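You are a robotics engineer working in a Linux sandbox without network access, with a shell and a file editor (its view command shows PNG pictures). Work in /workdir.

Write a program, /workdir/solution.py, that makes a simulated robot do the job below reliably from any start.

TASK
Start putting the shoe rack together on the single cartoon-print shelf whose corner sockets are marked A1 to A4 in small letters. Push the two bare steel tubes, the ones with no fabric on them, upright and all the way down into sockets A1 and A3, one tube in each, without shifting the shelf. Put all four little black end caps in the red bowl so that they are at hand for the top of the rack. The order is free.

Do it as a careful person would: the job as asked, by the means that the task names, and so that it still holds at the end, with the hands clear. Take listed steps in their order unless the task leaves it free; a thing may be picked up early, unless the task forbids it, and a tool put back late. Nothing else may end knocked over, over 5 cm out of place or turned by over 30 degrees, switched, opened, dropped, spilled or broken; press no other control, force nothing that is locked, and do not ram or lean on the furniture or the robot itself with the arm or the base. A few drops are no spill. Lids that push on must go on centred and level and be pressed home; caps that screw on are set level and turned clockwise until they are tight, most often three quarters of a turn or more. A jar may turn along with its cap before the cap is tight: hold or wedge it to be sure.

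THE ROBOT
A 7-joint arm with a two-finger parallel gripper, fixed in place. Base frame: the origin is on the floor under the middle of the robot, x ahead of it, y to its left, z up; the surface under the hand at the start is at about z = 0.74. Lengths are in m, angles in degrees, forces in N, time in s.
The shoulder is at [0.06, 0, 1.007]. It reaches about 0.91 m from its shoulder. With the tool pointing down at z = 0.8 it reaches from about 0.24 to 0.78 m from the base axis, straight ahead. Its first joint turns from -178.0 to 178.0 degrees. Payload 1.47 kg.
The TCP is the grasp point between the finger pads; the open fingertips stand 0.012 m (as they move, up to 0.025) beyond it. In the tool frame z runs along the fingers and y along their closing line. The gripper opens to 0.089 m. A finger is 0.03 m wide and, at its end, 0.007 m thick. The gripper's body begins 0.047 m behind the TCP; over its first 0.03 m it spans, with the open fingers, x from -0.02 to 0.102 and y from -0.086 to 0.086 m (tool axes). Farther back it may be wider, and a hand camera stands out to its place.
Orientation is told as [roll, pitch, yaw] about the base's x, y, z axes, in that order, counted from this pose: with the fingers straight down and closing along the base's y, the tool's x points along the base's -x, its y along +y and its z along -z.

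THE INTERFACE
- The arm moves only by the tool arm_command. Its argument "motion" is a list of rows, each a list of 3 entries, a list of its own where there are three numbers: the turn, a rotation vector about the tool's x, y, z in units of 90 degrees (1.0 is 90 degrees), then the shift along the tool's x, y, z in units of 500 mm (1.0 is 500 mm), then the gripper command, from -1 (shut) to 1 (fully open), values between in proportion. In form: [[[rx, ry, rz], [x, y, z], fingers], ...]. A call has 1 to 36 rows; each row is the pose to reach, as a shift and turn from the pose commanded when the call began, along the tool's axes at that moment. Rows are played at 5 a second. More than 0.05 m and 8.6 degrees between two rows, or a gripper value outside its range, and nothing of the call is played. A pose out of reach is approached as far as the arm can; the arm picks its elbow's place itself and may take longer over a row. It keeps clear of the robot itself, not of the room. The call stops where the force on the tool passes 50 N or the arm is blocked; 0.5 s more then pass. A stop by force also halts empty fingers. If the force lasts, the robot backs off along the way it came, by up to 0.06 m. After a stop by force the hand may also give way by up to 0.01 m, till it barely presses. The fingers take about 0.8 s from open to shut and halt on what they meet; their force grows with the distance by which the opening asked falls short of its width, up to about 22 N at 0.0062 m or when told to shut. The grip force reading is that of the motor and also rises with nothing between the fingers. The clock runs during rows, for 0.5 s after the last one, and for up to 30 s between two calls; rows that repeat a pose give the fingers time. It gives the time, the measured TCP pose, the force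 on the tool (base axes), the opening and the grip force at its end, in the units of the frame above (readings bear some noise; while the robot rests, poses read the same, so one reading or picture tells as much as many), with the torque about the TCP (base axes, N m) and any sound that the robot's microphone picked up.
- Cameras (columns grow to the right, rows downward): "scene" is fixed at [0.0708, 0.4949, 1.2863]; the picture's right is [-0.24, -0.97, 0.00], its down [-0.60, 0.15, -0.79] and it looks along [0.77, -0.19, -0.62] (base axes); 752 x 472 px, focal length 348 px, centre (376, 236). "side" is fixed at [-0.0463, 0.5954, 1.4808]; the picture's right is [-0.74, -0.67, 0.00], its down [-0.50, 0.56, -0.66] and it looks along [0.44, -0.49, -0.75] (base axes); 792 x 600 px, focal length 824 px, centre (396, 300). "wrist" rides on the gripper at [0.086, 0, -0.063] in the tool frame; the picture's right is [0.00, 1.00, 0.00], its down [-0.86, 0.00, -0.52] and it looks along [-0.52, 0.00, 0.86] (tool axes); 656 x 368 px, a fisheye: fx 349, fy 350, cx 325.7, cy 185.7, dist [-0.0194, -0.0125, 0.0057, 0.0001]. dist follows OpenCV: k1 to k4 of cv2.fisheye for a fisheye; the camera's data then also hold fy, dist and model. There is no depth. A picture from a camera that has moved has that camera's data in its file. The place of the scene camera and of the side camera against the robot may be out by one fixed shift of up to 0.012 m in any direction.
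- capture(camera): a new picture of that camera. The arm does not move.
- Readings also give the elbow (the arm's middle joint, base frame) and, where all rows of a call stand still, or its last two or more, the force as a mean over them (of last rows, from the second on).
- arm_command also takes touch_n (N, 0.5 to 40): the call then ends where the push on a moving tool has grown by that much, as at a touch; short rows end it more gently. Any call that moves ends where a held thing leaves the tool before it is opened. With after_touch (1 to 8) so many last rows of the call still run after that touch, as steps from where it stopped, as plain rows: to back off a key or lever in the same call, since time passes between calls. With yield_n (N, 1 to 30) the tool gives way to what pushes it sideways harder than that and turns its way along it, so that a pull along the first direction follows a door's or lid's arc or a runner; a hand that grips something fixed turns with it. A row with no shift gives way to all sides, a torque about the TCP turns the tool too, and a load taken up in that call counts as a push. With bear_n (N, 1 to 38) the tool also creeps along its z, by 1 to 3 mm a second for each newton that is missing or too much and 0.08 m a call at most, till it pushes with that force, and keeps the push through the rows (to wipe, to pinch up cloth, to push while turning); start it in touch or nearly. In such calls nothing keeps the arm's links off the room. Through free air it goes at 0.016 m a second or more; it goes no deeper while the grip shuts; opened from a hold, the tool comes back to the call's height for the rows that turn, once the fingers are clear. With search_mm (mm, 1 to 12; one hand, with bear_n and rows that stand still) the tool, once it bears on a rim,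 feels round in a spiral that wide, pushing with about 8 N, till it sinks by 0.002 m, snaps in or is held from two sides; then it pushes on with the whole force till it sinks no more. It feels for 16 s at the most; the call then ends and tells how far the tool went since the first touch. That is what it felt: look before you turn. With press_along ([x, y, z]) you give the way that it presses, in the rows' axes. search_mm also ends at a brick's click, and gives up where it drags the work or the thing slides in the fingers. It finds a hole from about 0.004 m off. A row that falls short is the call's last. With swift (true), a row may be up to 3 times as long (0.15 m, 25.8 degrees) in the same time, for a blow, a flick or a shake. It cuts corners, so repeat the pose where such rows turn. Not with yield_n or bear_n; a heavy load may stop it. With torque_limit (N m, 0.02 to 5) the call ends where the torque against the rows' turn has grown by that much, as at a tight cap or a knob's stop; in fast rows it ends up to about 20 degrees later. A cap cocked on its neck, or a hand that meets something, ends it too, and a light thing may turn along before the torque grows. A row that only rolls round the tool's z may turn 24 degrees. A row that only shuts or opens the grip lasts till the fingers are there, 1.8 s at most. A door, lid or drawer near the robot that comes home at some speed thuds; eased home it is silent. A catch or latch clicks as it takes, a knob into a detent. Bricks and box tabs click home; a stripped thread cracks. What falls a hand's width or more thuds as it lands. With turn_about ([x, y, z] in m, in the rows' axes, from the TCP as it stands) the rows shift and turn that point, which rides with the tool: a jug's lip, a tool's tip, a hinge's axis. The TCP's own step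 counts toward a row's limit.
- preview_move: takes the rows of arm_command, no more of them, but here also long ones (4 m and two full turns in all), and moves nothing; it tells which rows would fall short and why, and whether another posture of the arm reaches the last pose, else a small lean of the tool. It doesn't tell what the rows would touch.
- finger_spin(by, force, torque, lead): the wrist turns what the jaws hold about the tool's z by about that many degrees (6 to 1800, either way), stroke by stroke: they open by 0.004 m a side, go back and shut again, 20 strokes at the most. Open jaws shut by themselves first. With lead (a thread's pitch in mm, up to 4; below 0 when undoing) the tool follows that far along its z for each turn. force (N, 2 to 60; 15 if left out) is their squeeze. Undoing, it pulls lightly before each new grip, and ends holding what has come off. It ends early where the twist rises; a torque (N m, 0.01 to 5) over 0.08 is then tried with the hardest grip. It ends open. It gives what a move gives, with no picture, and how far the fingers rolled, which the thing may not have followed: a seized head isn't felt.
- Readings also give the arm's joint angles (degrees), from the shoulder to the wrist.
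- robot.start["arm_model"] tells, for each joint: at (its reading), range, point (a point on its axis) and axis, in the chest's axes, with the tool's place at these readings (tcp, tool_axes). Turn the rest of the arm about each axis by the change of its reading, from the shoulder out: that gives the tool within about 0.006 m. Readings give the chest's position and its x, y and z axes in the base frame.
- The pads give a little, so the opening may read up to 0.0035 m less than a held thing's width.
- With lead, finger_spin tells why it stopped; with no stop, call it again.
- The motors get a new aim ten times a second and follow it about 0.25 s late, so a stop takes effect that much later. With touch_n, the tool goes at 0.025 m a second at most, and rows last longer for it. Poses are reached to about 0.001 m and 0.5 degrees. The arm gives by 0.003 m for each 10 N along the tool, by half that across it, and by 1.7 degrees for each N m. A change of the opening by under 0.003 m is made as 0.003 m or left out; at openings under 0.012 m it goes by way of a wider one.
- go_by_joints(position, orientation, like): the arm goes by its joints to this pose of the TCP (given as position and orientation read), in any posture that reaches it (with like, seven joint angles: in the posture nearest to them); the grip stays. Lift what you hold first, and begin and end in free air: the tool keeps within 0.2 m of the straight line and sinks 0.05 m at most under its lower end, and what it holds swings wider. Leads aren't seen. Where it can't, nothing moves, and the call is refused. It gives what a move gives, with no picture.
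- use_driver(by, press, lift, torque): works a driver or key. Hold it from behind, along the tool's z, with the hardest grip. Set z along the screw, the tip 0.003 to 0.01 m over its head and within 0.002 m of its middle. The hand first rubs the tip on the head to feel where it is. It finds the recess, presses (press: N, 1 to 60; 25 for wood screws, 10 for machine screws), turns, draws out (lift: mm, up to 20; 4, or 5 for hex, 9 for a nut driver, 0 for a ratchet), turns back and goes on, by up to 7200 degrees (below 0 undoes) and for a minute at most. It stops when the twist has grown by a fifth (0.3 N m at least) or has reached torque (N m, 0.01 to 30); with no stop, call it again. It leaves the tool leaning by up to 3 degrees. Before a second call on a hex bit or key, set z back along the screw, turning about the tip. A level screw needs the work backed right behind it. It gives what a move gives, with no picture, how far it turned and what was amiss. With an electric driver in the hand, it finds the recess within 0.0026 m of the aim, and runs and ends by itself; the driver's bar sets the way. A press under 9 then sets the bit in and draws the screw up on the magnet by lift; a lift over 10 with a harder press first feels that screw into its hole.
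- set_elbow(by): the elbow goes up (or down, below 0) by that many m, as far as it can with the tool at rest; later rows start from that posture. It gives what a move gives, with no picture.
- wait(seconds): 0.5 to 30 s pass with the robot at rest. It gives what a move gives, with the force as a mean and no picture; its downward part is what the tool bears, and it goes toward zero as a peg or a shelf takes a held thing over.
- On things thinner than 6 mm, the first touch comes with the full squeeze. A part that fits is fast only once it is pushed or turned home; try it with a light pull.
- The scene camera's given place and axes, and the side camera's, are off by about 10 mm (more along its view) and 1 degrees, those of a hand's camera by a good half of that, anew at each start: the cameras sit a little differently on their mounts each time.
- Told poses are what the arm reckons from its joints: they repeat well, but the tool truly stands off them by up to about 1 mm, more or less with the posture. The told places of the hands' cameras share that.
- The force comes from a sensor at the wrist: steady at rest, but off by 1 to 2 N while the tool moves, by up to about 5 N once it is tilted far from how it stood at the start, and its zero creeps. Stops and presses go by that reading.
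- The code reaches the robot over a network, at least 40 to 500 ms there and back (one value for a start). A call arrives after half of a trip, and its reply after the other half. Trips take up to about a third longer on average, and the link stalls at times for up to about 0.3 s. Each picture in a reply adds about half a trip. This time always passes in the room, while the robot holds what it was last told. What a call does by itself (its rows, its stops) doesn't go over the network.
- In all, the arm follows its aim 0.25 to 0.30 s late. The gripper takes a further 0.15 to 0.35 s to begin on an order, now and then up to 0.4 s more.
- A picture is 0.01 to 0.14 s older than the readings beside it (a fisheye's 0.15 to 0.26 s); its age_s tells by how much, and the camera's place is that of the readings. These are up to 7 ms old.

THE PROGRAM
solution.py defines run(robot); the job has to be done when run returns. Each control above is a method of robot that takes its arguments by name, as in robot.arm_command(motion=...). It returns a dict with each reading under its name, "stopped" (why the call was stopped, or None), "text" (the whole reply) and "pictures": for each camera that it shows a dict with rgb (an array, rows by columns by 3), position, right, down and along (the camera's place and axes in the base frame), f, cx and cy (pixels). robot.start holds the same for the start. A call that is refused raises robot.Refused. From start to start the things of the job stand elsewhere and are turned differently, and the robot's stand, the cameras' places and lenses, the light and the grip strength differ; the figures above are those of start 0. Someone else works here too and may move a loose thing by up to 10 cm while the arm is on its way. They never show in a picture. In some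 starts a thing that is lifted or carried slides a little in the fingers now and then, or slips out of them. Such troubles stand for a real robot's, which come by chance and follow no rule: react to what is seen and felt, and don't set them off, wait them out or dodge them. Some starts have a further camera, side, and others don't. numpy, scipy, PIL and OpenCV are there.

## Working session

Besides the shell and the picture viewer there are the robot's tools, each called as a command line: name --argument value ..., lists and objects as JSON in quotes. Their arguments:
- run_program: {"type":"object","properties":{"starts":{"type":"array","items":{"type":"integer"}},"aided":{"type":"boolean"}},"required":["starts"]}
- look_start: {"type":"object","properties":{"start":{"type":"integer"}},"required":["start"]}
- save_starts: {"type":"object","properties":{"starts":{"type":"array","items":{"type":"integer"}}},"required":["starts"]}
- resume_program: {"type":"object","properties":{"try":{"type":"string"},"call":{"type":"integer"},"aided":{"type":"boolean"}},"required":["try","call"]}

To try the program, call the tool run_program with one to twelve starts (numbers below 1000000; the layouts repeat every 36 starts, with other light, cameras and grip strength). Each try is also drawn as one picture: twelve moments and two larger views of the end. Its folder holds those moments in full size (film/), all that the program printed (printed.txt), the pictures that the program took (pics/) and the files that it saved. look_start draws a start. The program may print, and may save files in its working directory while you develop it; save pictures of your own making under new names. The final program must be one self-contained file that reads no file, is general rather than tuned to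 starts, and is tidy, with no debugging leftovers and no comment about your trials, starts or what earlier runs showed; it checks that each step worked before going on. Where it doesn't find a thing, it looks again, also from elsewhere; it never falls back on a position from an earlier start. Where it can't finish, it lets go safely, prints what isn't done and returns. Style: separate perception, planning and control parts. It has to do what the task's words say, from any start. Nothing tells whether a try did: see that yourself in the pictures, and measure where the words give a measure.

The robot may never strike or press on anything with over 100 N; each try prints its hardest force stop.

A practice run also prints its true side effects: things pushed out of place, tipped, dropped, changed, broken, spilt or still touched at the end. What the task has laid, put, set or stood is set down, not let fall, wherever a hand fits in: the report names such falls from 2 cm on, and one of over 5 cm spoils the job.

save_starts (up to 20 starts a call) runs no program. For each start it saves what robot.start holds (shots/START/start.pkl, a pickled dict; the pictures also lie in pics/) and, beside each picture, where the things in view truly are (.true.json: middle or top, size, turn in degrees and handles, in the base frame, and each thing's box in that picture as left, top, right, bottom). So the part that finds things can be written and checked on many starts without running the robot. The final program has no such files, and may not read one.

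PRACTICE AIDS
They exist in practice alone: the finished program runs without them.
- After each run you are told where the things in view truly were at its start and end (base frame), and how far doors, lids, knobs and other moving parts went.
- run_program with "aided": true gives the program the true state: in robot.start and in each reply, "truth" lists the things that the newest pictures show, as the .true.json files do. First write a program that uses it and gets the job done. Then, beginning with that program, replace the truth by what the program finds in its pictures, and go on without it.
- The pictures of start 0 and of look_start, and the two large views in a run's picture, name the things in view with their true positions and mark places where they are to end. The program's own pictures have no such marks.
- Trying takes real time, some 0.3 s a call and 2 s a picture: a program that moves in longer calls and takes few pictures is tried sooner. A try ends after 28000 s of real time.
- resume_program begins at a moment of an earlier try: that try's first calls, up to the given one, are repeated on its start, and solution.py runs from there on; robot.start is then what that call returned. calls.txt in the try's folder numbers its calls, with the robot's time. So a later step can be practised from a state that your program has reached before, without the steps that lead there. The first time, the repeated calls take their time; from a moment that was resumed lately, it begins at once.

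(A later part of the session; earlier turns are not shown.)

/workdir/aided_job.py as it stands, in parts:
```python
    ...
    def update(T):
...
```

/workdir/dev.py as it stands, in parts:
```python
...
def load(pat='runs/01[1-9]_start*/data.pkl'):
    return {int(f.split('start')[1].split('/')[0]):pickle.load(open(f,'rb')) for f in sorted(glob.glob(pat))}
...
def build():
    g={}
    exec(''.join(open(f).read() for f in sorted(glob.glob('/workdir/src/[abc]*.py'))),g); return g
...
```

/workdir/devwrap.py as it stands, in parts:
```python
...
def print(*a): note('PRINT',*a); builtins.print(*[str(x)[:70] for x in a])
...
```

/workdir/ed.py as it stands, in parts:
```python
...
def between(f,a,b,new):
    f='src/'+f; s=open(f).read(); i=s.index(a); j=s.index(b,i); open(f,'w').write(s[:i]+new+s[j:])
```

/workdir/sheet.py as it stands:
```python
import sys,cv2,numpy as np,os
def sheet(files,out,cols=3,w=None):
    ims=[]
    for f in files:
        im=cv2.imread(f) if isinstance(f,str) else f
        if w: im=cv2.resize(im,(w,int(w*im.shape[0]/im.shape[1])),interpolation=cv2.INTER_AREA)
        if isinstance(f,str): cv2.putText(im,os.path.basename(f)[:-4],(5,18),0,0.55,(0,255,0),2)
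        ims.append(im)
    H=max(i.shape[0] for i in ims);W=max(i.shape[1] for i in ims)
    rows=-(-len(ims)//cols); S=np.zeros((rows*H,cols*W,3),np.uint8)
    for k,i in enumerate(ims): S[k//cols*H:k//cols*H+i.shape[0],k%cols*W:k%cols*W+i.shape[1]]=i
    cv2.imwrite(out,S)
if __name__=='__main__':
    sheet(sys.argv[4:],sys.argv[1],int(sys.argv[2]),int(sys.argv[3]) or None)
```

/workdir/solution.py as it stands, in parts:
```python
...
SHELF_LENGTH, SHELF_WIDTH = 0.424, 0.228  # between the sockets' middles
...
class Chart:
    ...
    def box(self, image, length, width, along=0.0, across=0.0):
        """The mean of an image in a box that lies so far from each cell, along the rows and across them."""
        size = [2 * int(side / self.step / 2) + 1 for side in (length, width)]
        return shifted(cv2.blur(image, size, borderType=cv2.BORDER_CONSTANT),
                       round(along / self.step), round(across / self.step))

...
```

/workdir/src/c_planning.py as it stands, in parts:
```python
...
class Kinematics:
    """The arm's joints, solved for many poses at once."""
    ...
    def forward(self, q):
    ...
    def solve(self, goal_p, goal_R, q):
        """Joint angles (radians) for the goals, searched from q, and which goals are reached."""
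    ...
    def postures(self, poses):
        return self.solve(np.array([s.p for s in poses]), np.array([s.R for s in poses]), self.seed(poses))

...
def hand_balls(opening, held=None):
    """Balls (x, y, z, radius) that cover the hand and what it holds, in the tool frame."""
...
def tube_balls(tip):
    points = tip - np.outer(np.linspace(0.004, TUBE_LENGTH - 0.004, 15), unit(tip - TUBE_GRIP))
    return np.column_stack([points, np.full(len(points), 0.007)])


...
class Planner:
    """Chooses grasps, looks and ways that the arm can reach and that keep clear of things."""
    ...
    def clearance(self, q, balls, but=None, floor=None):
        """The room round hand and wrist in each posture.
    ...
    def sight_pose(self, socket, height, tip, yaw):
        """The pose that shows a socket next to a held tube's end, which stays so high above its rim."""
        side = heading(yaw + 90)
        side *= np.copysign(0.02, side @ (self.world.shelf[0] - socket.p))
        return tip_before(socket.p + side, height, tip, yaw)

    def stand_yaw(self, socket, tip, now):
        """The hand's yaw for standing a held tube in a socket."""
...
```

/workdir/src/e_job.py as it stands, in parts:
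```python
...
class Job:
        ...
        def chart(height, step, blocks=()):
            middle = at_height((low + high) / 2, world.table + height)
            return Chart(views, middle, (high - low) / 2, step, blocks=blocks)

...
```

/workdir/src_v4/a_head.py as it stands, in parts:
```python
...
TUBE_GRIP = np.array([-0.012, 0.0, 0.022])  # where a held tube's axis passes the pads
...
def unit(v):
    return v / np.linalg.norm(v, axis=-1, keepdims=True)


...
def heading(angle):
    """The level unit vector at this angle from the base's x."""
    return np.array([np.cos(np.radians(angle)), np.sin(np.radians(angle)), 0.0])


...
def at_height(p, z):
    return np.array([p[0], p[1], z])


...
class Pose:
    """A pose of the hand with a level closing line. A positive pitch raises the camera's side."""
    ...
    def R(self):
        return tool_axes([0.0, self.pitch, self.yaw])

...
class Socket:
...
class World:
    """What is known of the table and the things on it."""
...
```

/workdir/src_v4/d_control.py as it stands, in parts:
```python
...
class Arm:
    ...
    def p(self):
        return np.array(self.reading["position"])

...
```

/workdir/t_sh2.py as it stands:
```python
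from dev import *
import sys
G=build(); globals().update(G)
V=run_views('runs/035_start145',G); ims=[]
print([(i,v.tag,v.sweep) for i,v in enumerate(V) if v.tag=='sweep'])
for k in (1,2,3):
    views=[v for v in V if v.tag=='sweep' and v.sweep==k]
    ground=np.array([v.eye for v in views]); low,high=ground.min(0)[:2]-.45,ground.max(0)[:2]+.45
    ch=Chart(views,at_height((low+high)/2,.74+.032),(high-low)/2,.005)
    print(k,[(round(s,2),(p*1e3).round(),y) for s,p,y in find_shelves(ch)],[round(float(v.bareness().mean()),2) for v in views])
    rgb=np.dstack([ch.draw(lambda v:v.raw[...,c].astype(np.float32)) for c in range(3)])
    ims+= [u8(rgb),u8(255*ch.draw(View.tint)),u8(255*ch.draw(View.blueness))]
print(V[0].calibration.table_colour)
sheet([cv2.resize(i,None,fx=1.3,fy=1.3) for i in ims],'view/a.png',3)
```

View /workdir/view/a.png

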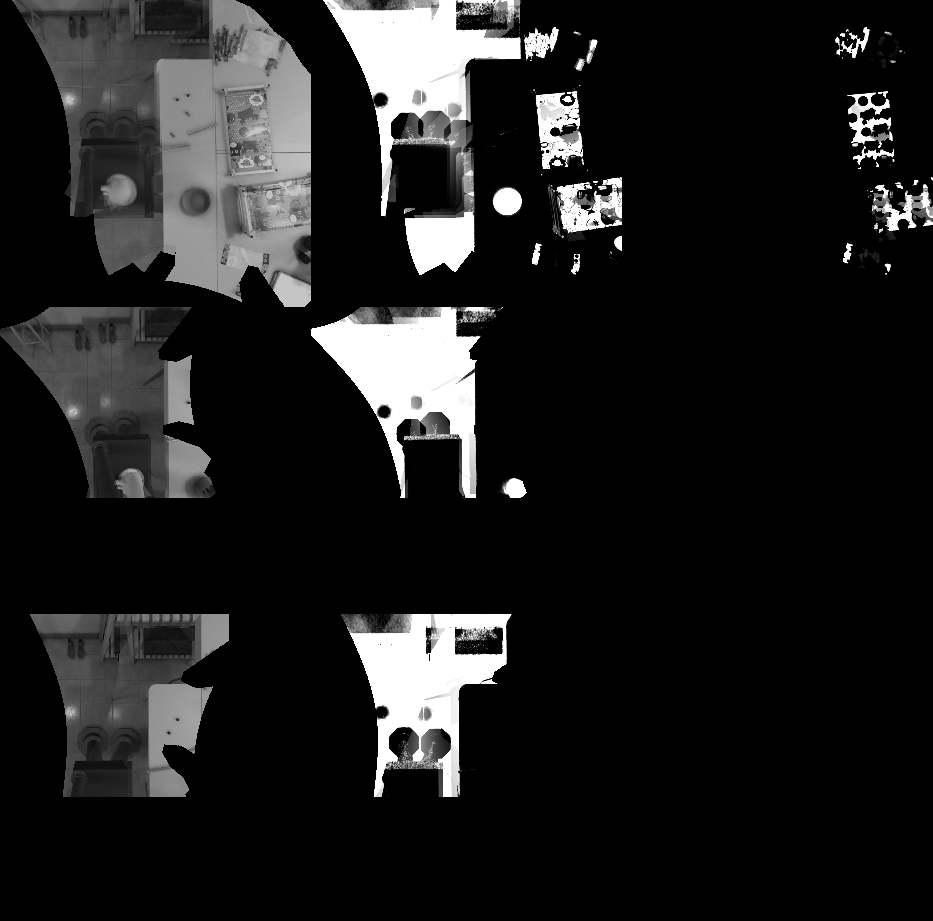

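```bash
cd /workdir; python3 - <<'E'
from ed import *
between('src/b2_find.py','    length, width, box = SHELF_LENGTH - 0.06','        contrast = box(busy','''    length, width, box = SHELF_LENGTH - 0.054, SHELF_WIDTH - 0.018, chart.box

    def judge(busy, plain, blue):
        beside = [box(plain, length, 0.03, 0.0, k * (width / 2 + 0.025)) for k in (-1, 1)]
        beside += [box(plain, 0.04, width, k * (length / 2 + 0.03)) for k in (-1, 1)]
''')
E
cat ed.py; tail -18 src/b2_find.py; tail -30 solution.py; cat runs/037_start111/printed.txt | head -30; cat t_tilt.py; cat scen_ahead.py
```

```text
def sub(f,a,b,n=1):
    f='src/'+f; s=open(f).read(); assert a in s,(f,a); open(f,'w').write(s.replace(a,b,n))
def between(f,a,b,new):
    f='src/'+f; s=open(f).read(); i=s.index(a); j=s.index(b,i); open(f,'w').write(s[:i]+new+s[j:])
    score = edge / 2 * (chart.ring(red, 0.0, BOWL_RADIUS) > 0.1)
    return [(s, place) for s, place, _ in chart.peaks(score, 0.15, BOWL_RADIUS)]


def find_shelves(chart):
    """Oblongs of blue print of one shelf's size with table all round, as (score, middle, yaw)."""
    length, width, box = SHELF_LENGTH - 0.06, SHELF_WIDTH - 0.03, chart.box

    def judge(busy, plain, blue):
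        beside = [box(plain, length, 0.03, 0.0, k * (width / 2 + 0.015)) for k in (-1, 1)]
        beside += [box(plain, 0.04, width, k * (length / 2 + 0.02)) for k in (-1, 1)]
        contrast = box(busy, length, width) - 2 * (1 - np.mean(beside, 0))
        return contrast * ramp(np.min(beside, 0), 0.4, 0.8) * ramp(box(blue, length, width), 0.0, 0.1)

    tint = chart.draw(View.tint)
    images = [(tint + np.maximum(tint, chart.draw(View.roughness))) / 2, chart.seen - tint, chart.draw(View.blueness)]
    score, yaws = chart.best_turn(images, range(0, 180, 2), judge)
    return [(s, place, yaws[cell]) for s, place, cell in chart.peaks(score, 0.1, 0.1)]
            self.shift(0.8 * error)

    def touch(self, by, force=2.0, step=0.002):
        """Feels along a shift; tells whether something was met."""
        return self.shift(by, step, touch_n=force) is not None

    def grip(self, opening):
        self.opening = opening
        self.play([(self.aim_p, self.aim_R)] * (2 if opening == 0 else 4))

    def weigh(self):
        self.reading = self.robot.wait(seconds=0.5)
        return self.force

    def picture(self):
        """A picture of the hand's camera, taken once the arm has come to rest."""
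        self.weigh()
        return self.robot.capture(camera="wrist")["pictures"]["wrist"]


def show(arm,tag):
    r=arm.reading; T=[t for t in r.get('truth') or [] if 'short' in t['name'] or 'socket' in t['name']]
    T=[t for t in T if gap(t.get('centre',t.get('top')),arm.p)<.08]
    print(tag,np.round(arm.p*1e3,1).tolist(),r['orientation'],'F',r['contact_force'],'T',r['ft_torque'],[(t['name'][:5],t.get('centre',t.get('top')),t.get('tilt')) for t in T],(r.get('stopped') or '')[:20] if 'stopped' in r else '')
def run(robot):
    arm=Arm(robot); arm.opening=0; show(arm,'0'); tip=np.array([.0297,.0004,.0637]); yaw=arm.pose.yaw; foot=arm.p+arm.R@tip
    for lean in (3,-3,6,-6):
        arm.move(Pose.placing(tip,foot,yaw,-45+lean),.002); show(arm,f'lean {lean}')
        arm.touch(-.016*UP,12.); show(arm,f'sunk {(foot-arm.p-arm.R@tip)[2]*1e3:.1f}')
        if (foot-arm.p-arm.R@tip)[2]>.002: break
0 [513.0, 453.7, 831.4] [0.0, -45.0, 10.2] F [0.3, 0.1, 0.0] T [-0.01, 0.01, -0.01] [('short', [0.537, 0.458, 0.848], 85), ('socke', [0.531, 0.456, 0.76], None)] 
lean 3 [516.6, 454.0, 832.6] [0.3, -42.1, 9.8] F [0.3, 0.1, -0.1] T [-0.04, -0.01, -0.03] [('short', [0.538, 0.458, 0.848], 85), ('socke', [0.532, 0.456, 0.76], None)] 
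sunk 1.6 [517.1, 454.6, 830.8] [0.1, -42.5, 9.9] F [0.5, 0.5, 0.5] T [-0.02, -0.06, -0.01] [('short', [0.539, 0.459, 0.847], 85), ('socke', [0.532, 0.457, 0.76], None)] stopped in row 8: th
lean -3 [508.5, 452.5, 830.7] [0.1, -47.4, 10.4] F [0.4, 0.0, 0.0] T [-0.02, 0.06, -0.02] [('short', [0.529, 0.457, 0.848], 90), ('socke', [0.529, 0.456, 0.761], None)] 
sunk 5.6 [508.8, 453.3, 824.4] [0.3, -48.0, 10.2] F [0.6, 0.2, 0.7] T [-0.04, -0.01, -0.01] [('short', [0.53, 0.457, 0.842], 90), ('socke', [0.529, 0.457, 0.76], None)] stopped in row 9: th
from dev import *
import sys
G=build(); globals().update(G)
for path in sorted(sum((glob.glob(f'runs/{p}_start*') for p in sys.argv[1:]),[])):
    S=pickle.load(open(path+'/data.pkl','rb')); line=''
    for i,d in enumerate(S['data']):
        if d['tag'] in('sight_socket','measure_tip'):
            r=d['reading']; p=np.array(r['position']); R=tool_axes(r['orientation'])
            T=[t for t in d['truth'] if 'short' in t['name']]; t=min(T,key=lambda t:gap(t['centre'],p))
            c=(np.array(t['centre'])-p)@R*1e3
            line+=f" {d['tag'][0]}[{r['orientation'][1]:.0f} t{t['tilt']} {c[0]:.0f},{c[2]:.0f}]"
        elif line: print(path[5:],line); line=''
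    if line: print(path[5:],line)
print(t)

_tg=Planner.tube_grasps
def _g(self,tube):
    want=AHEADS[len([s for s in self.world.sockets.values() if s.filled])]
    found=_tg(self,tube)
    def ahead(g): return (g.p+g.R@np.array([-FINGER_HALF_WIDTH,0,FINGER_REACH])-tube.p)@heading(g.yaw)+TUBE_LENGTH/2
    found=sorted(found,key=lambda f:(abs(ahead(f[1])-want)>.004,f[0])); note('AHEAD',ahead(found[0][1])); return found
Planner.tube_grasps=_g
AHEADS=(.11,.06)
Job.likely_caps=lambda self:[] 
Job.peek_round_bowl=lambda self:[]
_step=Job.step
Job.step=lambda self: True if len(self.filled())==2 else _step(self)Traceback (most recent call last):
  File "<stdin>", line 2, in <module>
  File "/workdir/ed.py", line 4, in between
    f='src/'+f; s=open(f).read(); i=s.index(a); j=s.index(b,i); open(f,'w').write(s[:i]+new+s[j:])
                  ~~~~^^^
FileNotFoundError: [Errno 2] No such file or directory: 'src/src/b2_find.py'
```

```bash
cd /workdir; python3 - <<'E'
from ed import *
between('b2_find.py','    length, width, box = SHELF_LENGTH - 0.06','        contrast = box(busy','''    length, width, box = SHELF_LENGTH - 0.054, SHELF_WIDTH - 0.018, chart.box

    def judge(busy, plain, blue):
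        beside = [box(plain, length, 0.03, 0.0, k * (width / 2 + 0.025)) for k in (-1, 1)]
        beside += [box(plain, 0.04, width, k * (length / 2 + 0.03)) for k in (-1, 1)]
''')
E
python3 t_sh2.py | tail -4
for r in runs/03[0-5]_start*; do [ -f $r/log.txt ] && { echo "== $r"; grep -E "touch (12|1[01]\.|[3-9]\.|18|28|36)" $r/log.txt | cut -c1-110; }; done | head -120
```

```text
1 [(0.67, array([538., 622., 772.]), np.float64(140.0)), (0.1, array([738., 127., 772.]), np.float64(134.0))] [0.43, 0.17, 0.07, 0.47, 0.48, 0.55, 0.35]
2 [(0.65, array([542., 624., 772.]), np.float64(140.0))] [0.42, 0.27, 0.07, 0.46, 0.54, 0.48, 0.22]
3 [(0.73, array([539., 622., 772.]), np.float64(140.0)), (0.1, array([734., 127., 772.]), np.float64(134.0))] [0.45, 0.1, 0.07, 0.5, 0.46, 0.58, 0.45]
[217. 208. 187.]
== runs/030_start116
[354 v37] touch 12.0000 False from 0.8514 to 0.8421 F [0.8, -0.2, 2.8] w 0.0099
[357 v37] touch 9.2000 True from 0.8421 to 0.8391 F [1.0, 0.0, -1.2] w 0.0099
[382 v37] touch 18.0000 True from 0.9507 to 0.9487 F [-0.6, -0.8, 1.4] w 0.0000
[451 v45] touch 12.0000 False from 0.8690 to 0.8589 F [2.0, 1.2, 2.8] w 0.0099
[453 v45] touch 9.2000 True from 0.8589 to 0.8546 F [1.4, 1.3, -2.0] w 0.0099
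[477 v45] touch 18.0000 True from 0.9499 to 0.9497 F [-0.2, 0.5, 0.6] w 0.0000
== runs/030_start74
[438 v50] touch 12.0000 False from 0.8654 to 0.8554 F [-0.4, -1.0, 5.1] w 0.0101
[440 v50] touch 6.9000 True from 0.8554 to 0.8520 F [-0.3, -0.9, 0.2] w 0.0101
[458 v50] touch 18.0000 True from 0.9494 to 0.9490 F [-0.9, -0.5, 1.8] w 0.0000
[526 v58] touch 12.0000 False from 0.8660 to 0.8574 F [0.1, -0.6, 5.0] w 0.0101
[528 v58] touch 7.0000 True from 0.8574 to 0.8531 F [0.3, -0.8, 0.0] w 0.0101
[548 v58] touch 18.0000 True from 0.9489 to 0.9490 F [-0.6, -0.8, 1.2] w 0.0000
== runs/030_start75
[312 v37] touch 12.0000 False from 0.8694 to 0.8594 F [-0.8, -0.5, 5.8] w 0.0101
[314 v37] touch 6.2000 True from 0.8594 to 0.8570 F [-0.2, 0.1, 0.8] w 0.0101
[332 v37] touch 18.0000 True from 0.9495 to 0.9483 F [-0.7, 0.3, 2.0] w 0.0000
[395 v45] touch 12.0000 False from 0.8710 to 0.8610 F [0.0, 0.0, 4.6] w 0.0101
[397 v45] touch 7.4000 True from 0.8610 to 0.8564 F [-0.2, -0.2, 1.2] w 0.0101
[416 v45] touch 18.0000 True from 0.9484 to 0.9480 F [-0.5, -0.1, 1.6] w 0.0000
== runs/030_start76
[484 v51] touch 12.0000 False from 0.8713 to 0.8627 F [0.6, -0.3, 4.8] w 0.0101
[486 v51] touch 7.2000 True from 0.8627 to 0.8581 F [0.3, -0.8, 0.6] w 0.0101
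[511 v51] touch 18.0000 True from 0.9498 to 0.9495 F [0.1, -0.6, 1.8] w 0.0000
[580 v59] touch 12.0000 False from 0.8705 to 0.8620 F [1.3, -0.5, 5.5] w 0.0101
[582 v59] touch 6.5000 True from 0.8620 to 0.8574 F [0.8, -0.5, 0.1] w 0.0101
[608 v59] touch 18.0000 True from 0.9489 to 0.9482 F [0.0, -1.1, 2.4] w 0.0000
== runs/030_start78
[314 v37] touch 12.0000 False from 0.8680 to 0.8582 F [0.4, -1.1, 4.4] w 0.0100
[316 v37] touch 7.6000 True from 0.8582 to 0.8533 F [0.1, -1.1, -0.2] w 0.0100
[338 v37] touch 18.0000 True from 0.9481 to 0.9485 F [0.3, -0.6, 1.3] w 0.0000
[403 v45] touch 12.0000 False from 0.8701 to 0.8615 F [0.8, -1.2, 4.5] w 0.0100
[405 v45] touch 7.5000 True from 0.8615 to 0.8568 F [-0.1, -1.1, 0.4] w 0.0100
[424 v45] touch 18.0000 True from 0.9479 to 0.9476 F [0.4, -0.9, 2.5] w 0.0000
== runs/030_start87
[432 v50] touch 12.0000 False from 0.8720 to 0.8651 F [1.2, 0.3, 3.8] w 0.0099
[435 v50] touch 8.2000 True from 0.8651 to 0.8615 F [0.3, 0.1, -1.2] w 0.0099
[460 v50] touch 18.0000 True from 0.9523 to 0.9494 F [0.2, -0.7, 2.8] w 0.0000
[527 v58] touch 12.0000 False from 0.8719 to 0.8629 F [-0.3, 0.4, 3.6] w 0.0099
[529 v58] touch 8.4000 True from 0.8629 to 0.8602 F [0.1, 0.0, -0.5] w 0.0099
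[553 v58] touch 18.0000 True from 0.9511 to 0.9498 F [-0.3, -0.5, 2.0] w 0.0000
== runs/032_start79
[342 v37] touch 12.0000 False from 0.8698 to 0.8615 F [-0.4, -0.8, 5.4] w 0.0100
[343 v37] touch 6.6000 True from 0.8615 to 0.8578 F [-0.8, -1.1, 1.5] w 0.0100
[363 v37] touch 18.0000 True from 0.9502 to 0.9488 F [-1.0, 0.0, 2.1] w 0.0000
[429 v45] touch 12.0000 False from 0.8713 to 0.8636 F [-0.5, -1.0, 5.6] w 0.0100
[431 v45] touch 6.4000 True from 0.8636 to 0.8595 F [-1.1, -1.0, 1.7] w 0.0100
[452 v45] touch 18.0000 True from 0.9493 to 0.9481 F [-1.3, -0.3, 2.2] w 0.0000
[469 v46] touch 4.0000 False from 0.7930 to 0.7929 F [-0.4, -0.5, 0.4] w 0.0000
== runs/032_start81
[353 v37] touch 12.0000 False from 0.8681 to 0.8596 F [0.9, 2.8, 3.6] w 0.0101
[356 v37] touch 8.4000 True from 0.8596 to 0.8551 F [0.6, 1.9, -1.1] w 0.0101
[376 v37] touch 18.0000 True from 0.9495 to 0.9484 F [-0.5, 0.6, 2.5] w 0.0000
[438 v45] touch 12.0000 False from 0.8692 to 0.8601 F [2.3, 1.1, 4.2] w 0.0101
[440 v45] touch 7.8000 True from 0.8601 to 0.8560 F [2.2, 1.8, -0.8] w 0.0101
[464 v45] touch 18.0000 True from 0.9490 to 0.9487 F [-1.2, 0.0, 1.8] w 0.0000
[481 v46] touch 4.0000 False from 0.7930 to 0.7930 F [-0.1, 0.0, 0.4] w 0.0000
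== runs/032_start82
[328 v37] touch 12.0000 False from 0.8715 to 0.8640 F [-2.6, -0.6, 5.6] w 0.0099
[330 v37] touch 6.4000 True from 0.8640 to 0.8617 F [-2.7, -0.9, 1.4] w 0.0099
[354 v37] touch 18.0000 True from 0.9532 to 0.9498 F [-1.1, -0.3, 2.1] w 0.0000
[415 v45] touch 12.0000 False from 0.8727 to 0.8625 F [-3.4, -0.1, 5.6] w 0.0099
[417 v45] touch 6.4000 True from 0.8625 to 0.8592 F [-3.6, 0.1, -0.4] w 0.0099
[437 v45] touch 18.0000 True from 0.9517 to 0.9499 F [-1.8, 0.3, 1.7] w 0.0000
[451 v46] touch 4.0000 False from 0.7929 to 0.7935 F [-0.9, 0.7, 0.3] w 0.0000
== runs/035_start108
[176 v21] touch 12.0000 False from 0.8902 to 0.8817 F [1.1, -1.1, 3.5] w 0.0100
[179 v21] touch 8.5000 True from 0.8817 to 0.8781 F [1.0, -1.2, -0.3] w 0.0100
[203 v21] touch 18.0000 True from 0.9511 to 0.9493 F [0.0, -0.5, 2.0] w 0.0000
[279 v29] touch 12.0000 False from 0.8410 to 0.8309 F [0.8, -1.7, 4.8] w 0.0100
[281 v29] touch 7.2000 True from 0.8309 to 0.8276 F [1.7, -1.2, -0.6] w 0.0100
[307 v29] touch 18.0000 True from 0.9505 to 0.9494 F [0.1, -0.1, 1.9] w 0.0000
== runs/035_start111
[172 v21] touch 12.0000 False from 0.8904 to 0.8805 F [0.3, 0.6, 5.2] w 0.0100
[173 v21] touch 6.8000 True from 0.8805 to 0.8774 F [-0.1, -0.1, 0.7] w 0.0100
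[197 v21] touch 18.0000 True from 0.9507 to 0.9495 F [-0.6, -0.2, 1.6] w 0.0000
[268 v29] touch 12.0000 False from 0.8387 to 0.8323 F [-0.5, -0.7, 7.0] w 0.0100
[270 v29] touch 5.0000 True from 0.8323 to 0.8312 F [-0.3, 0.0, 1.2] w 0.0100
[292 v29] touch 18.0000 True from 0.9547 to 0.9524 F [-0.3, -0.3, 2.0] w 0.0000
[302 v29] touch 28.0000 False from 0.9531 to 0.9510 F [2.1, 0.4, 23.6] w 0.0000
== runs/035_start123
[161 v21] touch 12.0000 False from 0.8901 to 0.8818 F [-0.3, -0.5, 4.5] w 0.0099
[163 v21] touch 7.5000 True from 0.8818 to 0.8787 F [-0.9, -0.1, 0.0] w 0.0099
[186 v21] touch 18.0000 True from 0.9508 to 0.9488 F [-0.8, -1.0, 3.6] w 0.0000
[248 v29] touch 12.0000 False from 0.8394 to 0.8305 F [-1.1, 0.0, 4.5] w 0.0099
[250 v29] touch 7.5000 True from 0.8305 to 0.8272 F [-0.9, -0.2, 0.6] w 0.0099
[275 v29] touch 18.0000 True from 0.9493 to 0.9487 F [-0.7, -0.1, 2.2] w 0.0000
== runs/035_start145
[368 v52] touch 12.0000 False from 0.8894 to 0.8809 F [-0.5, -0.1, 4.5] w 0.0099
[370 v52] touch 7.5000 True from 0.8809 to 0.8771 F [-0.6, -0.8, 0.4] w 0.0099
[394 v52] touch 18.0000 True from 0.9504 to 0.9487 F [-0.5, -1.0, 1.5] w 0.0000
[460 v60] touch 12.0000 False from 0.8398 to 0.8301 F [-1.2, -0.8, 5.3] w 0.0099
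[462 v60] touch 6.7000 True from 0.8301 to 0.8256 F [-0.7, -0.9, 0.3] w 0.0099
[489 v60] touch 18.0000 True from 0.9481 to 0.9482 F [-0.8, -0.7, 1.0] w 0.0000
== runs/035_start149
[169 v19] touch 12.0000 False from 0.8941 to 0.8847 F [0.3, -0.1, 5.2] w 0.0099
[171 v19] touch 6.8000 True from 0.8847 to 0.8814 F [0.5, 0.2, 0.3] w 0.0099
[197 v19] touch 18.0000 True from 0.9509 to 0.9493 F [0.1, -0.8, 1.4] w 0.0000
[264 v27] touch 12.0000 False from 0.8411 to 0.8321 F [-0.2, -0.6, 5.5] w 0.0099
[266 v27] touch 6.5000 True from 0.8321 to 0.8307 F [0.3, 0.3, 0.6] w 0.0099
[292 v27] touch 18.0000 True from 0.9527 to 0.9490 F [-0.6, 0.8, 1.5] w 0.0000
== runs/035_start54
[167 v21] touch 12.0000 False from 0.8912 to 0.8837 F [-0.4, -0.4, 4.8] w 0.0099
[170 v21] touch 7.2000 True from 0.8837 to 0.8786 F [-0.6, -0.4, 0.0] w 0.0099
[188 v21] touch 18.0000 True from 0.9492 to 0.9488 F [-0.4, -0.1, 0.8] w 0.0000
[802 v99] touch 12.0000 False from 0.8398 to 0.8318 F [-2.9, -0.6, 9.5] w 0.0099
[824 v99] touch 18.0000 True from 0.9528 to 0.9491 F [-0.1, -0.4, 1.2] w 0.0000
```

```bash
cd /workdir; python3 t_tilt.py 029 030 032 035 | cut -c1-200 | awk '{n=NF; printf "%s ... %s %s %s %s %s %s\n",$1,$(n-5),$(n-4),$(n-3),$(n-2),$(n-1),$n}' | head -60; grep -h point_at_level runs/030*/log.txt runs/032*/log.txt runs/035*/log.txt | cut -c1-170
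```

```text
029_start109 ... m[-45 t91 -8,27] s[-44 t89 -9,26]
029_start109 ... m[-45 t90 -6,28] s[-44 t89 -6,28]
029_start113 ... m[-45 t90 -6,28] s[-44 t89 -7,27]
029_start113 ... m[-45 t91 -6,27] s[-43 t89 -6,26]
029_start50 ... m[-45 t90 -8,26] s[-44 t89 -8,26]
029_start50 ... m[-45 t90 -7,27] s[-44 t89 -7,27]
029_start51 ... m[-32 t78 -8,27] m[-32 t78 -7,27]
029_start51 ... m[-45 t90 -7,27] s[-44 t89 -8,26]
029_start51 ... m[-45 t90 -6,29] s[-44 t89 -6,28]
029_start72 ... m[-45 t90 -6,28] s[-43 t88 -7,28]
029_start72 ... m[-45 t90 -5,29] s[-43 t88 -5,29]
029_start80 ... m[-45 t90 -21,14] s[-45 t90 -21,13]
029_start80 ... m[-36 t80 -8,27] m[-36 t80 -8,26]
029_start80 ... m[-45 t90 -9,27] s[-46 t91 -9,25]
030_start116 ... m[-45 t89 -19,14] s[-46 t90 -20,14]
030_start116 ... m[-45 t90 -8,26] s[-44 t89 -8,25]
030_start74 ... m[-45 t92 -11,24] s[-42 t90 -12,23]
030_start74 ... m[-45 t92 -9,25] s[-44 t91 -9,24]
030_start75 ... m[-45 t90 -7,28] s[-45 t90 -8,28]
030_start75 ... m[-45 t91 -6,27] s[-44 t91 -6,26]
030_start76 ... m[-45 t91 -5,27] s[-44 t90 -5,27]
030_start76 ... m[-45 t90 -6,28] s[-45 t90 -6,28]
030_start78 ... m[-45 t91 -7,25] s[-46 t92 -8,25]
030_start78 ... m[-45 t91 -7,28] s[-45 t90 -7,27]
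030_start87 ... m[-45 t93 -6,28] s[-41 t88 -7,27]
030_start87 ... m[-45 t90 -5,28] s[-43 t88 -6,27]
032_start79 ... m[-45 t90 -7,27] s[-44 t89 -7,27]
032_start79 ... m[-45 t90 -6,29] s[-44 t89 -6,28]
032_start81 ... m[-45 t90 -8,26] s[-44 t89 -8,25]
032_start81 ... m[-45 t90 -6,26] s[-45 t90 -7,26]
032_start82 ... m[-45 t90 -6,28] s[-43 t88 -6,28]
032_start82 ... m[-45 t90 -5,28] s[-44 t89 -6,28]
035_start108 ... m[-45 t90 7,42] s[-43 t88 7,42]
035_start108 ... m[-45 t90 -28,7] s[-44 t88 -28,6]
035_start111 ... m[-45 t90 7,42] s[-44 t89 7,41]
035_start111 ... m[-45 t86 -30,7] s[-45 t86 -29,7]
035_start123 ... m[-45 t90 7,42] s[-43 t88 7,41]
035_start123 ... m[-45 t90 -29,6] s[-44 t89 -28,6]
035_start145 ... m[-45 t90 6,41] s[-44 t89 6,41]
035_start145 ... m[-45 t90 -27,6] s[-47 t92 -28,7]
035_start149 ... m[-45 t90 9,44] s[-43 t88 10,43]
035_start149 ... m[-45 t90 -28,6] s[-43 t87 -28,6]
035_start54 ... m[-45 t93 7,42] s[-41 t89 6,42]
035_start54 ... m[-46 t91 -24,4] s[-50 t94 -24,5]
{'name': ... 144.0, 'tilt': 94, 'foot_top_z': [0.789, 0.954]}
[342 v36] point_at_level [38.7  0.4 71.7] -45.5744 c [-20.3  -0.1  13.9] true c [-19.4  -0.2  13.7] tilt 89 foot 0.778
[440 v44] point_at_level [49.1  0.9 84.9] -44.1537 c [-8.4  0.1 25.8] true c [-7.8 -0.8 25.8] tilt 90 foot 0.778
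[427 v49] point_at_level [44.6  0.8 84.2] -42.3331 c [-10.9   0.   23.2] true c [-11.    0.2  23.9] tilt 92 foot 0.778
[515 v57] point_at_level [48.3  0.7 83.7] -44.3607 c [-9.4  0.  24.7] true c [-8.6 -0.2 24.5] tilt 92 foot 0.778
[299 v36] point_at_level [51.2 -0.4 85. ] -45.0866 c [-7.2 -0.  26.7] true c [-7.4 -0.8 27.6] tilt 90 foot 0.778
[383 v44] point_at_level [50.9  0.6 86.5] -44.3000 c [-6.7  0.1 27.4] true c [-5.9 -1.5 27.4] tilt 91 foot 0.778
[466 v50] point_at_level [50.7 -0.2 87.5] -43.7755 c [-6.4 -0.  27.9] true c [-5.  -1.  27.2] tilt 91 foot 0.778
[568 v58] point_at_level [51.1 -0.6 86.3] -44.4645 c [-6.7 -0.1 27.4] true c [-6.2 -0.9 27.7] tilt 90 foot 0.778
[304 v36] point_at_level [50.8 -0.2 83. ] -45.8670 c [-8.4 -0.  25.5] true c [-7.3  0.2 25.1] tilt 91 foot 0.778
[390 v44] point_at_level [51.7 -0.4 85.6] -45.0276 c [-6.7 -0.  27.3] true c [-6.8  0.  28.2] tilt 91 foot 0.778
[421 v49] point_at_level [47.2 -0.9 90.7] -40.7249 c [-6.7 -0.1 28.2] true c [-5.8 -0.3 27.7] tilt 93 foot 0.778
[516 v57] point_at_level [49.8 -0.1 88.9] -42.7138 c [-6.2 -0.  28.3] true c [-5.4 -0.8 28.2] tilt 90 foot 0.778
[326 v36] point_at_level [50.2 -0.4 86.6] -43.9303 c [-7.  -0.  27.1] true c [-6.7  0.5 27.5] tilt 90 foot 0.778
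[413 v44] point_at_level [51.   0.5 87.6] -43.8251 c [-6.2  0.  28.1] true c [-5.9  0.7 28.5] tilt 90 foot 0.778
[337 v36] point_at_level [49.5 -0.2 84.6] -44.4923 c [-8.3 -0.  25.8] true c [-7.6  0.5 25.8] tilt 90 foot 0.778
[428 v44] point_at_level [50.9 -0.2 85.1] -44.9071 c [-7.4 -0.  26.7] true c [-6.2 -0.1 26.2] tilt 90 foot 0.778
[318 v36] point_at_level [50.  -1.  88.7] -42.9285 c [-6.1 -0.1 28.3] true c [-5.7 -1.  28.5] tilt 90 foot 0.778
[404 v44] point_at_level [51.2  0.2 87.7] -43.9223 c [-6.   0.  28.2] true c [-5.2 -0.7 28.1] tilt 90 foot 0.778
[164 v20] point_at_level [ 63.3  -1.  101.6] -43.4031 c [ 6.6 -0.2 41.6] true c [ 7.3 -0.2 41.6] tilt 90 foot 0.778
[261 v28] point_at_level [28.9  0.3 65.3] -43.4083 c [-27.8  -0.1   5.3] true c [-28.5  -0.1   6.7] tilt 90 foot 0.778
[159 v20] point_at_level [ 63.5  -0.7 100.8] -43.7858 c [ 6.4 -0.2 41.2] true c [ 6.8 -0.  41.6] tilt 90 foot 0.778
[250 v28] point_at_level [29.7  0.4 63.7] -44.9788 c [-28.6  -0.1   5.4] true c [-29.5   0.2   7. ] tilt 86 foot 0.778
[150 v20] point_at_level [ 63.5  -1.1 101.2] -43.6358 c [ 6.6 -0.3 41.5] true c [ 7.1  0.3 41.5] tilt 90 foot 0.778
[236 v28] point_at_level [28.9 -0.  64.8] -43.7067 c [-28.1   0.    5.2] true c [-28.7   0.1   6.5] tilt 90 foot 0.778
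[356 v51] point_at_level [64.  -1.4 99.7] -44.3612 c [ 6.3 -0.3 40.7] true c [ 6.3 -0.2 41.4] tilt 90 foot 0.778
[447 v59] point_at_level [32.5  1.  62.6] -47.5790 c [-28.4  -0.4   7. ] true c [-27.4  -0.1   6.5] tilt 90 foot 0.778
[156 v18] point_at_level [ 65.2   2.2 104. ] -43.2495 c [ 8.7  0.6 44. ] true c [ 9.1 -1.  44.1] tilt 90 foot 0.778
[252 v26] point_at_level [28.3  0.  66. ] -42.5279 c [-27.5  -0.    5.2] true c [-28.2  -1.4   6.5] tilt 90 foot 0.778
[157 v20] point_at_level [ 61.1   0.3 104.6] -41.5141 c [ 6.4  0.1 42.8] true c [ 7.2  0.6 42.5] tilt 93 foot 0.778
[764 v93] point_at_level [31.9  0.4 64.5] -45.9047 c [-27.3  -0.1   7.1] true c [-25.3  -0.1   5.7] tilt 90 foot 0.778
[790 v98] point_at_level [35.2  0.3 61.5] -50.0309 c [-28.   -0.1   8.6] true c [-23.7  -0.    4.5] tilt 91 foot 0.778
```

```bash
cd /workdir; grep -vE "likeliest|locate_bowl|caps_in|camera_place" runs/035_start54/log.txt | sed -n 18,62p | cut -c1-170; grep -n "" runs/035_start54/calls.txt | sed -n 128,150p | cut -c1-260
```

```text
[165 v21] touch 2.0000 False from 0.8991 to 0.8912 F [-0.4, -0.3, 0.1] w 0.0099
[167 v21] touch 12.0000 False from 0.8912 to 0.8837 F [-0.4, -0.4, 4.8] w 0.0099
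[170 v21] touch 7.2000 True from 0.8837 to 0.8786 F [-0.6, -0.4, 0.0] w 0.0099
[170 v21] MOVED short ste [583. 407. 843.] call 107 arm_command [560.6 406.5 878.6]
[184 v21] touch 2.0000 True from 0.9640 to 0.9492 F [-0.3, 0.0, 0.6] w 0.0000
[188 v21] touch 18.0000 True from 0.9492 to 0.9488 F [-0.4, -0.1, 0.8] w 0.0000
[192 v21] AHEAD 0.0600
[199 v22] locate_tube 0.4610 [-0.6  1.3  0. ] 0.0000 err [-0.6  1.7]
[202 v23] locate_tube 0.3953 [-0.1 -2.2  0. ] -1.0000 err [-0.7 -0.5]
[206 v23] touch 2.0000 True from 0.7813 to 0.7681 F [0.2, 0.1, 0.6] w 0.0320
[210 v23] PRINT Looking again, as there is no clear way.
[219 v23] touch 2.0000 True from 0.8332 to 0.7692 F [0.4, 0.0, 0.9] w 0.0099
[220 v23] MOVED short ste [367.  64. 745.] call 136 arm_command [351.2  61.2 850. ]
[292 v34] locate_tube 0.3915 [-3.2 -0.9  0. ] 2.5000 err [0.9 1.4]
[292 v34] locate_tube 0.3376 [-2.8 -1.8  0. ] 2.5000 err [1.2 0.5]
[292 v34] AHEAD 0.0600
[298 v35] locate_tube 0.3957 [-1.8 -0.3  0. ] 0.0000 err [-0.9  1.2]
[302 v36] locate_tube 0.4301 [-1.6 -1.7  0. ] 0.0000 err [-2.5 -0.5]
[305 v36] touch 2.0000 True from 0.7806 to 0.7682 F [0.3, 0.0, 0.3] w 0.0317
[309 v36] PRINT Looking again, as there is no clear way.
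[319 v36] touch 2.0000 True from 0.8333 to 0.7692 F [0.3, 0.1, 0.8] w 0.0099
[401 v47] locate_tube 0.4373 [-6.4 -2.4  0. ] 0.0000 err [1.1 2.3]
[401 v47] locate_tube 0.4155 [-6.8 -3.9  0. ] 0.0000 err [0.7 0.9]
[401 v47] AHEAD 0.0600
[408 v48] locate_tube 0.3940 [-1.8 -0.3  0. ] -0.5000 err [-0.7  2. ]
[411 v49] locate_tube 0.4289 [-1.  -0.9  0. ] 0.0000 err [-1.7  1.2]
[415 v49] touch 2.0000 True from 0.7805 to 0.7681 F [0.4, 0.1, 0.3] w 0.0317
[419 v49] PRINT Looking again, as there is no clear way.
[428 v49] touch 2.0000 True from 0.8336 to 0.7683 F [0.6, 0.0, 0.5] w 0.0099
[430 v49] MOVED short ste [368.  67. 745.] call 264 arm_command [350.9  64.6 850.7]
[515 v60] locate_tube 0.4122 [-4.5 -1.1  0. ] 1.0000 err [0.1 1.5]
[515 v60] locate_tube 0.3559 [-3. -1.  0.] 0.5000 err [1.7 1.6]
[515 v60] AHEAD 0.0600
[521 v61] locate_tube 0.4263 [-1.  -0.8  0. ] 0.0000 err [-0.9  0.7]
[524 v62] locate_tube 0.3576 [ 0.6 -2.   0. ] 0.0000 err [-0.3 -1.4]
[528 v62] touch 2.0000 True from 0.7808 to 0.7682 F [0.3, 0.1, 0.2] w 0.0317
[532 v62] PRINT Looking again, as there is no clear way.
[541 v62] touch 2.0000 True from 0.8338 to 0.7690 F [0.5, -0.1, 0.5] w 0.0099
[621 v73] locate_tube 0.4185 [-2.6  0.5  0. ] 1.0000 err [-0.3  2.1]
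[621 v73] locate_tube 0.3845 [-0.9 -0.8  0. ] 0.0000 err [1.4 0.8]
[621 v73] AHEAD 0.0600
[627 v74] locate_tube 0.3985 [-1.1 -0.1  0. ] 0.0000 err [-1.4  1.9]
[630 v75] locate_tube 0.3695 [-0.9 -1.6  0. ] -1.0000 err [-2.3  0.4]
[634 v75] touch 2.0000 True from 0.7808 to 0.7682 F [0.2, 0.2, 0.3] w 0.0323
[638 v75] PRINT Looking again, as there is no clear way.
128:128 205.8 s arm_command
129:129 206.5 s arm_command
130:130 208.1 s arm_command
131:131 210.1 s arm_command
132:132 212.4 s arm_command
133:133 213.3 s go_by_joints
134:134 218.7 s arm_command
135:135 220.5 s arm_command
136:136 222.8 s arm_command
137:137 225.0 s arm_command
138:138 227.2 s go_by_joints
139:139 228.3 s wait
140:140 228.3 s capture
141:141 230.3 s go_by_joints
142:142 231.3 s wait
143:143 231.4 s capture
144:144 233.5 s go_by_joints
145:145 234.5 s wait
146:146 234.6 s capture
147:147 236.9 s go_by_joints
148:148 238.3 s go_by_joints
149:149 239.4 s wait
150:150 239.4 s capture
```

```bash
cd /workdir; cat > t_way.py <<'E'
from dev import *
G=build(); globals().update(G)
S=pickle.load(open('runs/035_start54/data.pkl','rb')); kin=Kinematics(S['start']); d=S['data'][23]; r=d['reading']
T={}
for x in S['data'][:24]:
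    for t in x['truth']: T[t['name']]=t
print([(n[:14],t.get('centre',t.get('top'))) for n,t in T.items()])
w=World(); P=Planner(kin,w)
a1=[t for n,t in T.items() if 'A1' in n][0]; a3=[t for n,t in T.items() if 'A3' in n][0]
w.sockets={'A1':Socket(np.array(a1['top']),a1['yaw']),'A3':Socket(np.array(a3['top']),a1['yaw'],True)}
w.shelf=((w.sockets['A1'].p+w.sockets['A3'].p+SHELF_WIDTH*heading(a1['yaw']))/2,a1['yaw'])
b=[t for n,t in T.items() if 'bowl' in n][0]; w.bowl=at_height(b.get('centre',b.get('top')),.788)
pose=Pose(at_height(r['position'],.8333),r['orientation'][2],45.)
now=kin.solve(pose.p[None],pose.R[None],np.radians(r['joint angles'])[None])[0][0]; print(np.degrees(now))
for ahead in (.06,.07,.09):
    tip=TUBE_GRIP+ahead*unit(np.array([1,0,1.])); balls=hand_balls(.01,tube_balls(tip)); s=w.sockets['A1']
    yaw=P.stand_yaw(s,tip,now); goal=P.sight_pose(s,.025,tip,yaw); (final,),ok=kin.postures([goal]); print(ahead,yaw,goal.p*1e3,np.degrees(final),ok,P.clearance(np.array([now,final]),balls,floor=.038)*1e3)
    for rise in (0.0, 0.08, 0.11, 0.14, 0.18, 0.22, 0.27, 0.33):
        row=[]
        for radius in (np.inf,.55,.45):
            hops=P.hops(now,final,goal.p,.74+rise,radius)
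            if hops is None: row.append(None); continue
            path = np.vstack([np.linspace(a, b, 16) for a, b in zip([now, *hops], hops)]); c=P.clearance(path,balls,floor=.038); row.append((round(c.min()*1e3,1),int(c.argmin()),len(c)))
        print('  ',rise,row)
E
python3 t_way.py
```

```text
[('short steel tu', [0.583, 0.407, 0.842]), ('socket marked ', [0.619, -0.014, 0.76]), ('socket marked ', [0.583, 0.407, 0.76]), ('end cap', [0.306, 0.437, 0.748]), ('plastic bowl', [0.42, -0.05, 0.764]), ('B-marked shoe ', [0.886, -0.165, 0.835]), ('C-marked shoe ', [0.884, -0.15, 0.797]), ('A-marked shoe ', [0.715, 0.206, 0.759]), ('empty fabric p', [0.7, -0.458, 0.744]), ('D-marked shoe ', [0.886, -0.165, 0.759]), ('side panel tub', [0.606, 0.674, 0.746]), ('side panel', [0.675, 0.637, 0.741])]
[ -16.5   19.5   28.6  122.2   -5.3   85.8 -171.9]
0.06 330 [553.   47.2 852.1] [ 12.3   6.1  -1.4 138.7 -93.4  27.5 -54.5] [ True] [24.3  4. ]
   0.0 [(np.float64(-7.4), 23, 48), (np.float64(-7.4), 23, 48), (np.float64(-8.7), 27, 64)]
   0.08 [(np.float64(-7.4), 23, 48), (np.float64(-7.4), 23, 48), (np.float64(-8.7), 27, 64)]
   0.11 [(np.float64(-0.6), 41, 64), (np.float64(-0.6), 41, 64), (np.float64(-2.3), 45, 80)]
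   0.14 [None, None, None]
   0.18 [None, None, None]
   0.22 [None, None, None]
   0.27 [None, None, None]
   0.33 [None, None, None]
0.07 320 [572.7  51.  862.1] [ 17.9   9.5  -3.1 132.7 -78.6  35.7 -58.6] [ True] [24.3  4. ]
   0.0 [(np.float64(-3.6), 10, 32), (np.float64(-3.6), 10, 32), (np.float64(-9.7), 19, 48)]
   0.08 [(np.float64(-3.6), 10, 32), (np.float64(-3.6), 10, 32), (np.float64(-9.7), 19, 48)]
   0.11 [(np.float64(4.0), 47, 48), (np.float64(4.0), 47, 48), (np.float64(-3.0), 37, 64)]
   0.14 [None, None, None]
   0.18 [None, None, None]
   0.22 [None, None, None]
   0.27 [None, None, None]
   0.33 [None, None, None]
0.09 320 [582.8  42.5 882.1] [ 16.1   7.9  -2.7 131.5 -75.8  35.5 -63.5] [ True] [24.3  4. ]
   0.0 [(np.float64(-6.7), 11, 32), (np.float64(-6.7), 11, 32), (np.float64(-14.9), 19, 48)]
   0.08 [(np.float64(-6.7), 11, 32), (np.float64(-6.7), 11, 32), (np.float64(-14.9), 19, 48)]
   0.11 [(np.float64(-2.5), 34, 48), (np.float64(-2.5), 34, 48), (np.float64(-8.3), 37, 64)]
   0.14 [None, None, None]
   0.18 [None, None, None]
   0.22 [None, None, None]
   0.27 [None, None, None]
   0.33 [None, None, None]
```

```bash
cd /workdir; cat >> t_way.py <<'E'
print(np.degrees(kin.low),np.degrees(kin.high), pose)
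_s=kin.solve
def spy(a,b,c):
    q,ok=_s(a,b,c); print(np.degrees(q),ok,(kin.forward(q)[0]-a)*1e3,a*1e3); return q,ok
kin.solve=spy
P.hops(now,final,goal.p,.74+.18,np.inf)
E
python3 t_way.py | tail -12
```

```text
   0.18 [None, None, None]
   0.22 [None, None, None]
   0.27 [None, None, None]
   0.33 [None, None, None]
[-175. -116. -175.   -3. -175.  -95. -175.] [175. 118. 175. 181. 175. 178. 175.] Pose(p=array([0.4, 0.1, 0.8]), yaw=9.1, pitch=45.0)
[[  -5.     9.1   16.5  117.6   -0.2   98.6 -176.6]
 [  24.2    4.9   -0.7  121.3  -29.4   75.2 -120.8]
 [  15.1    3.1   -1.1  131.4  -69.5   37.5  -71. ]] [False  True  True] [[ 0.  0.  0.]
 [-0. -0.  0.]
 [-0.  0.  0.]] [[351.5  61.  920. ]
 [466.9  58.9 920. ]
 [582.8  42.5 920. ]]
```

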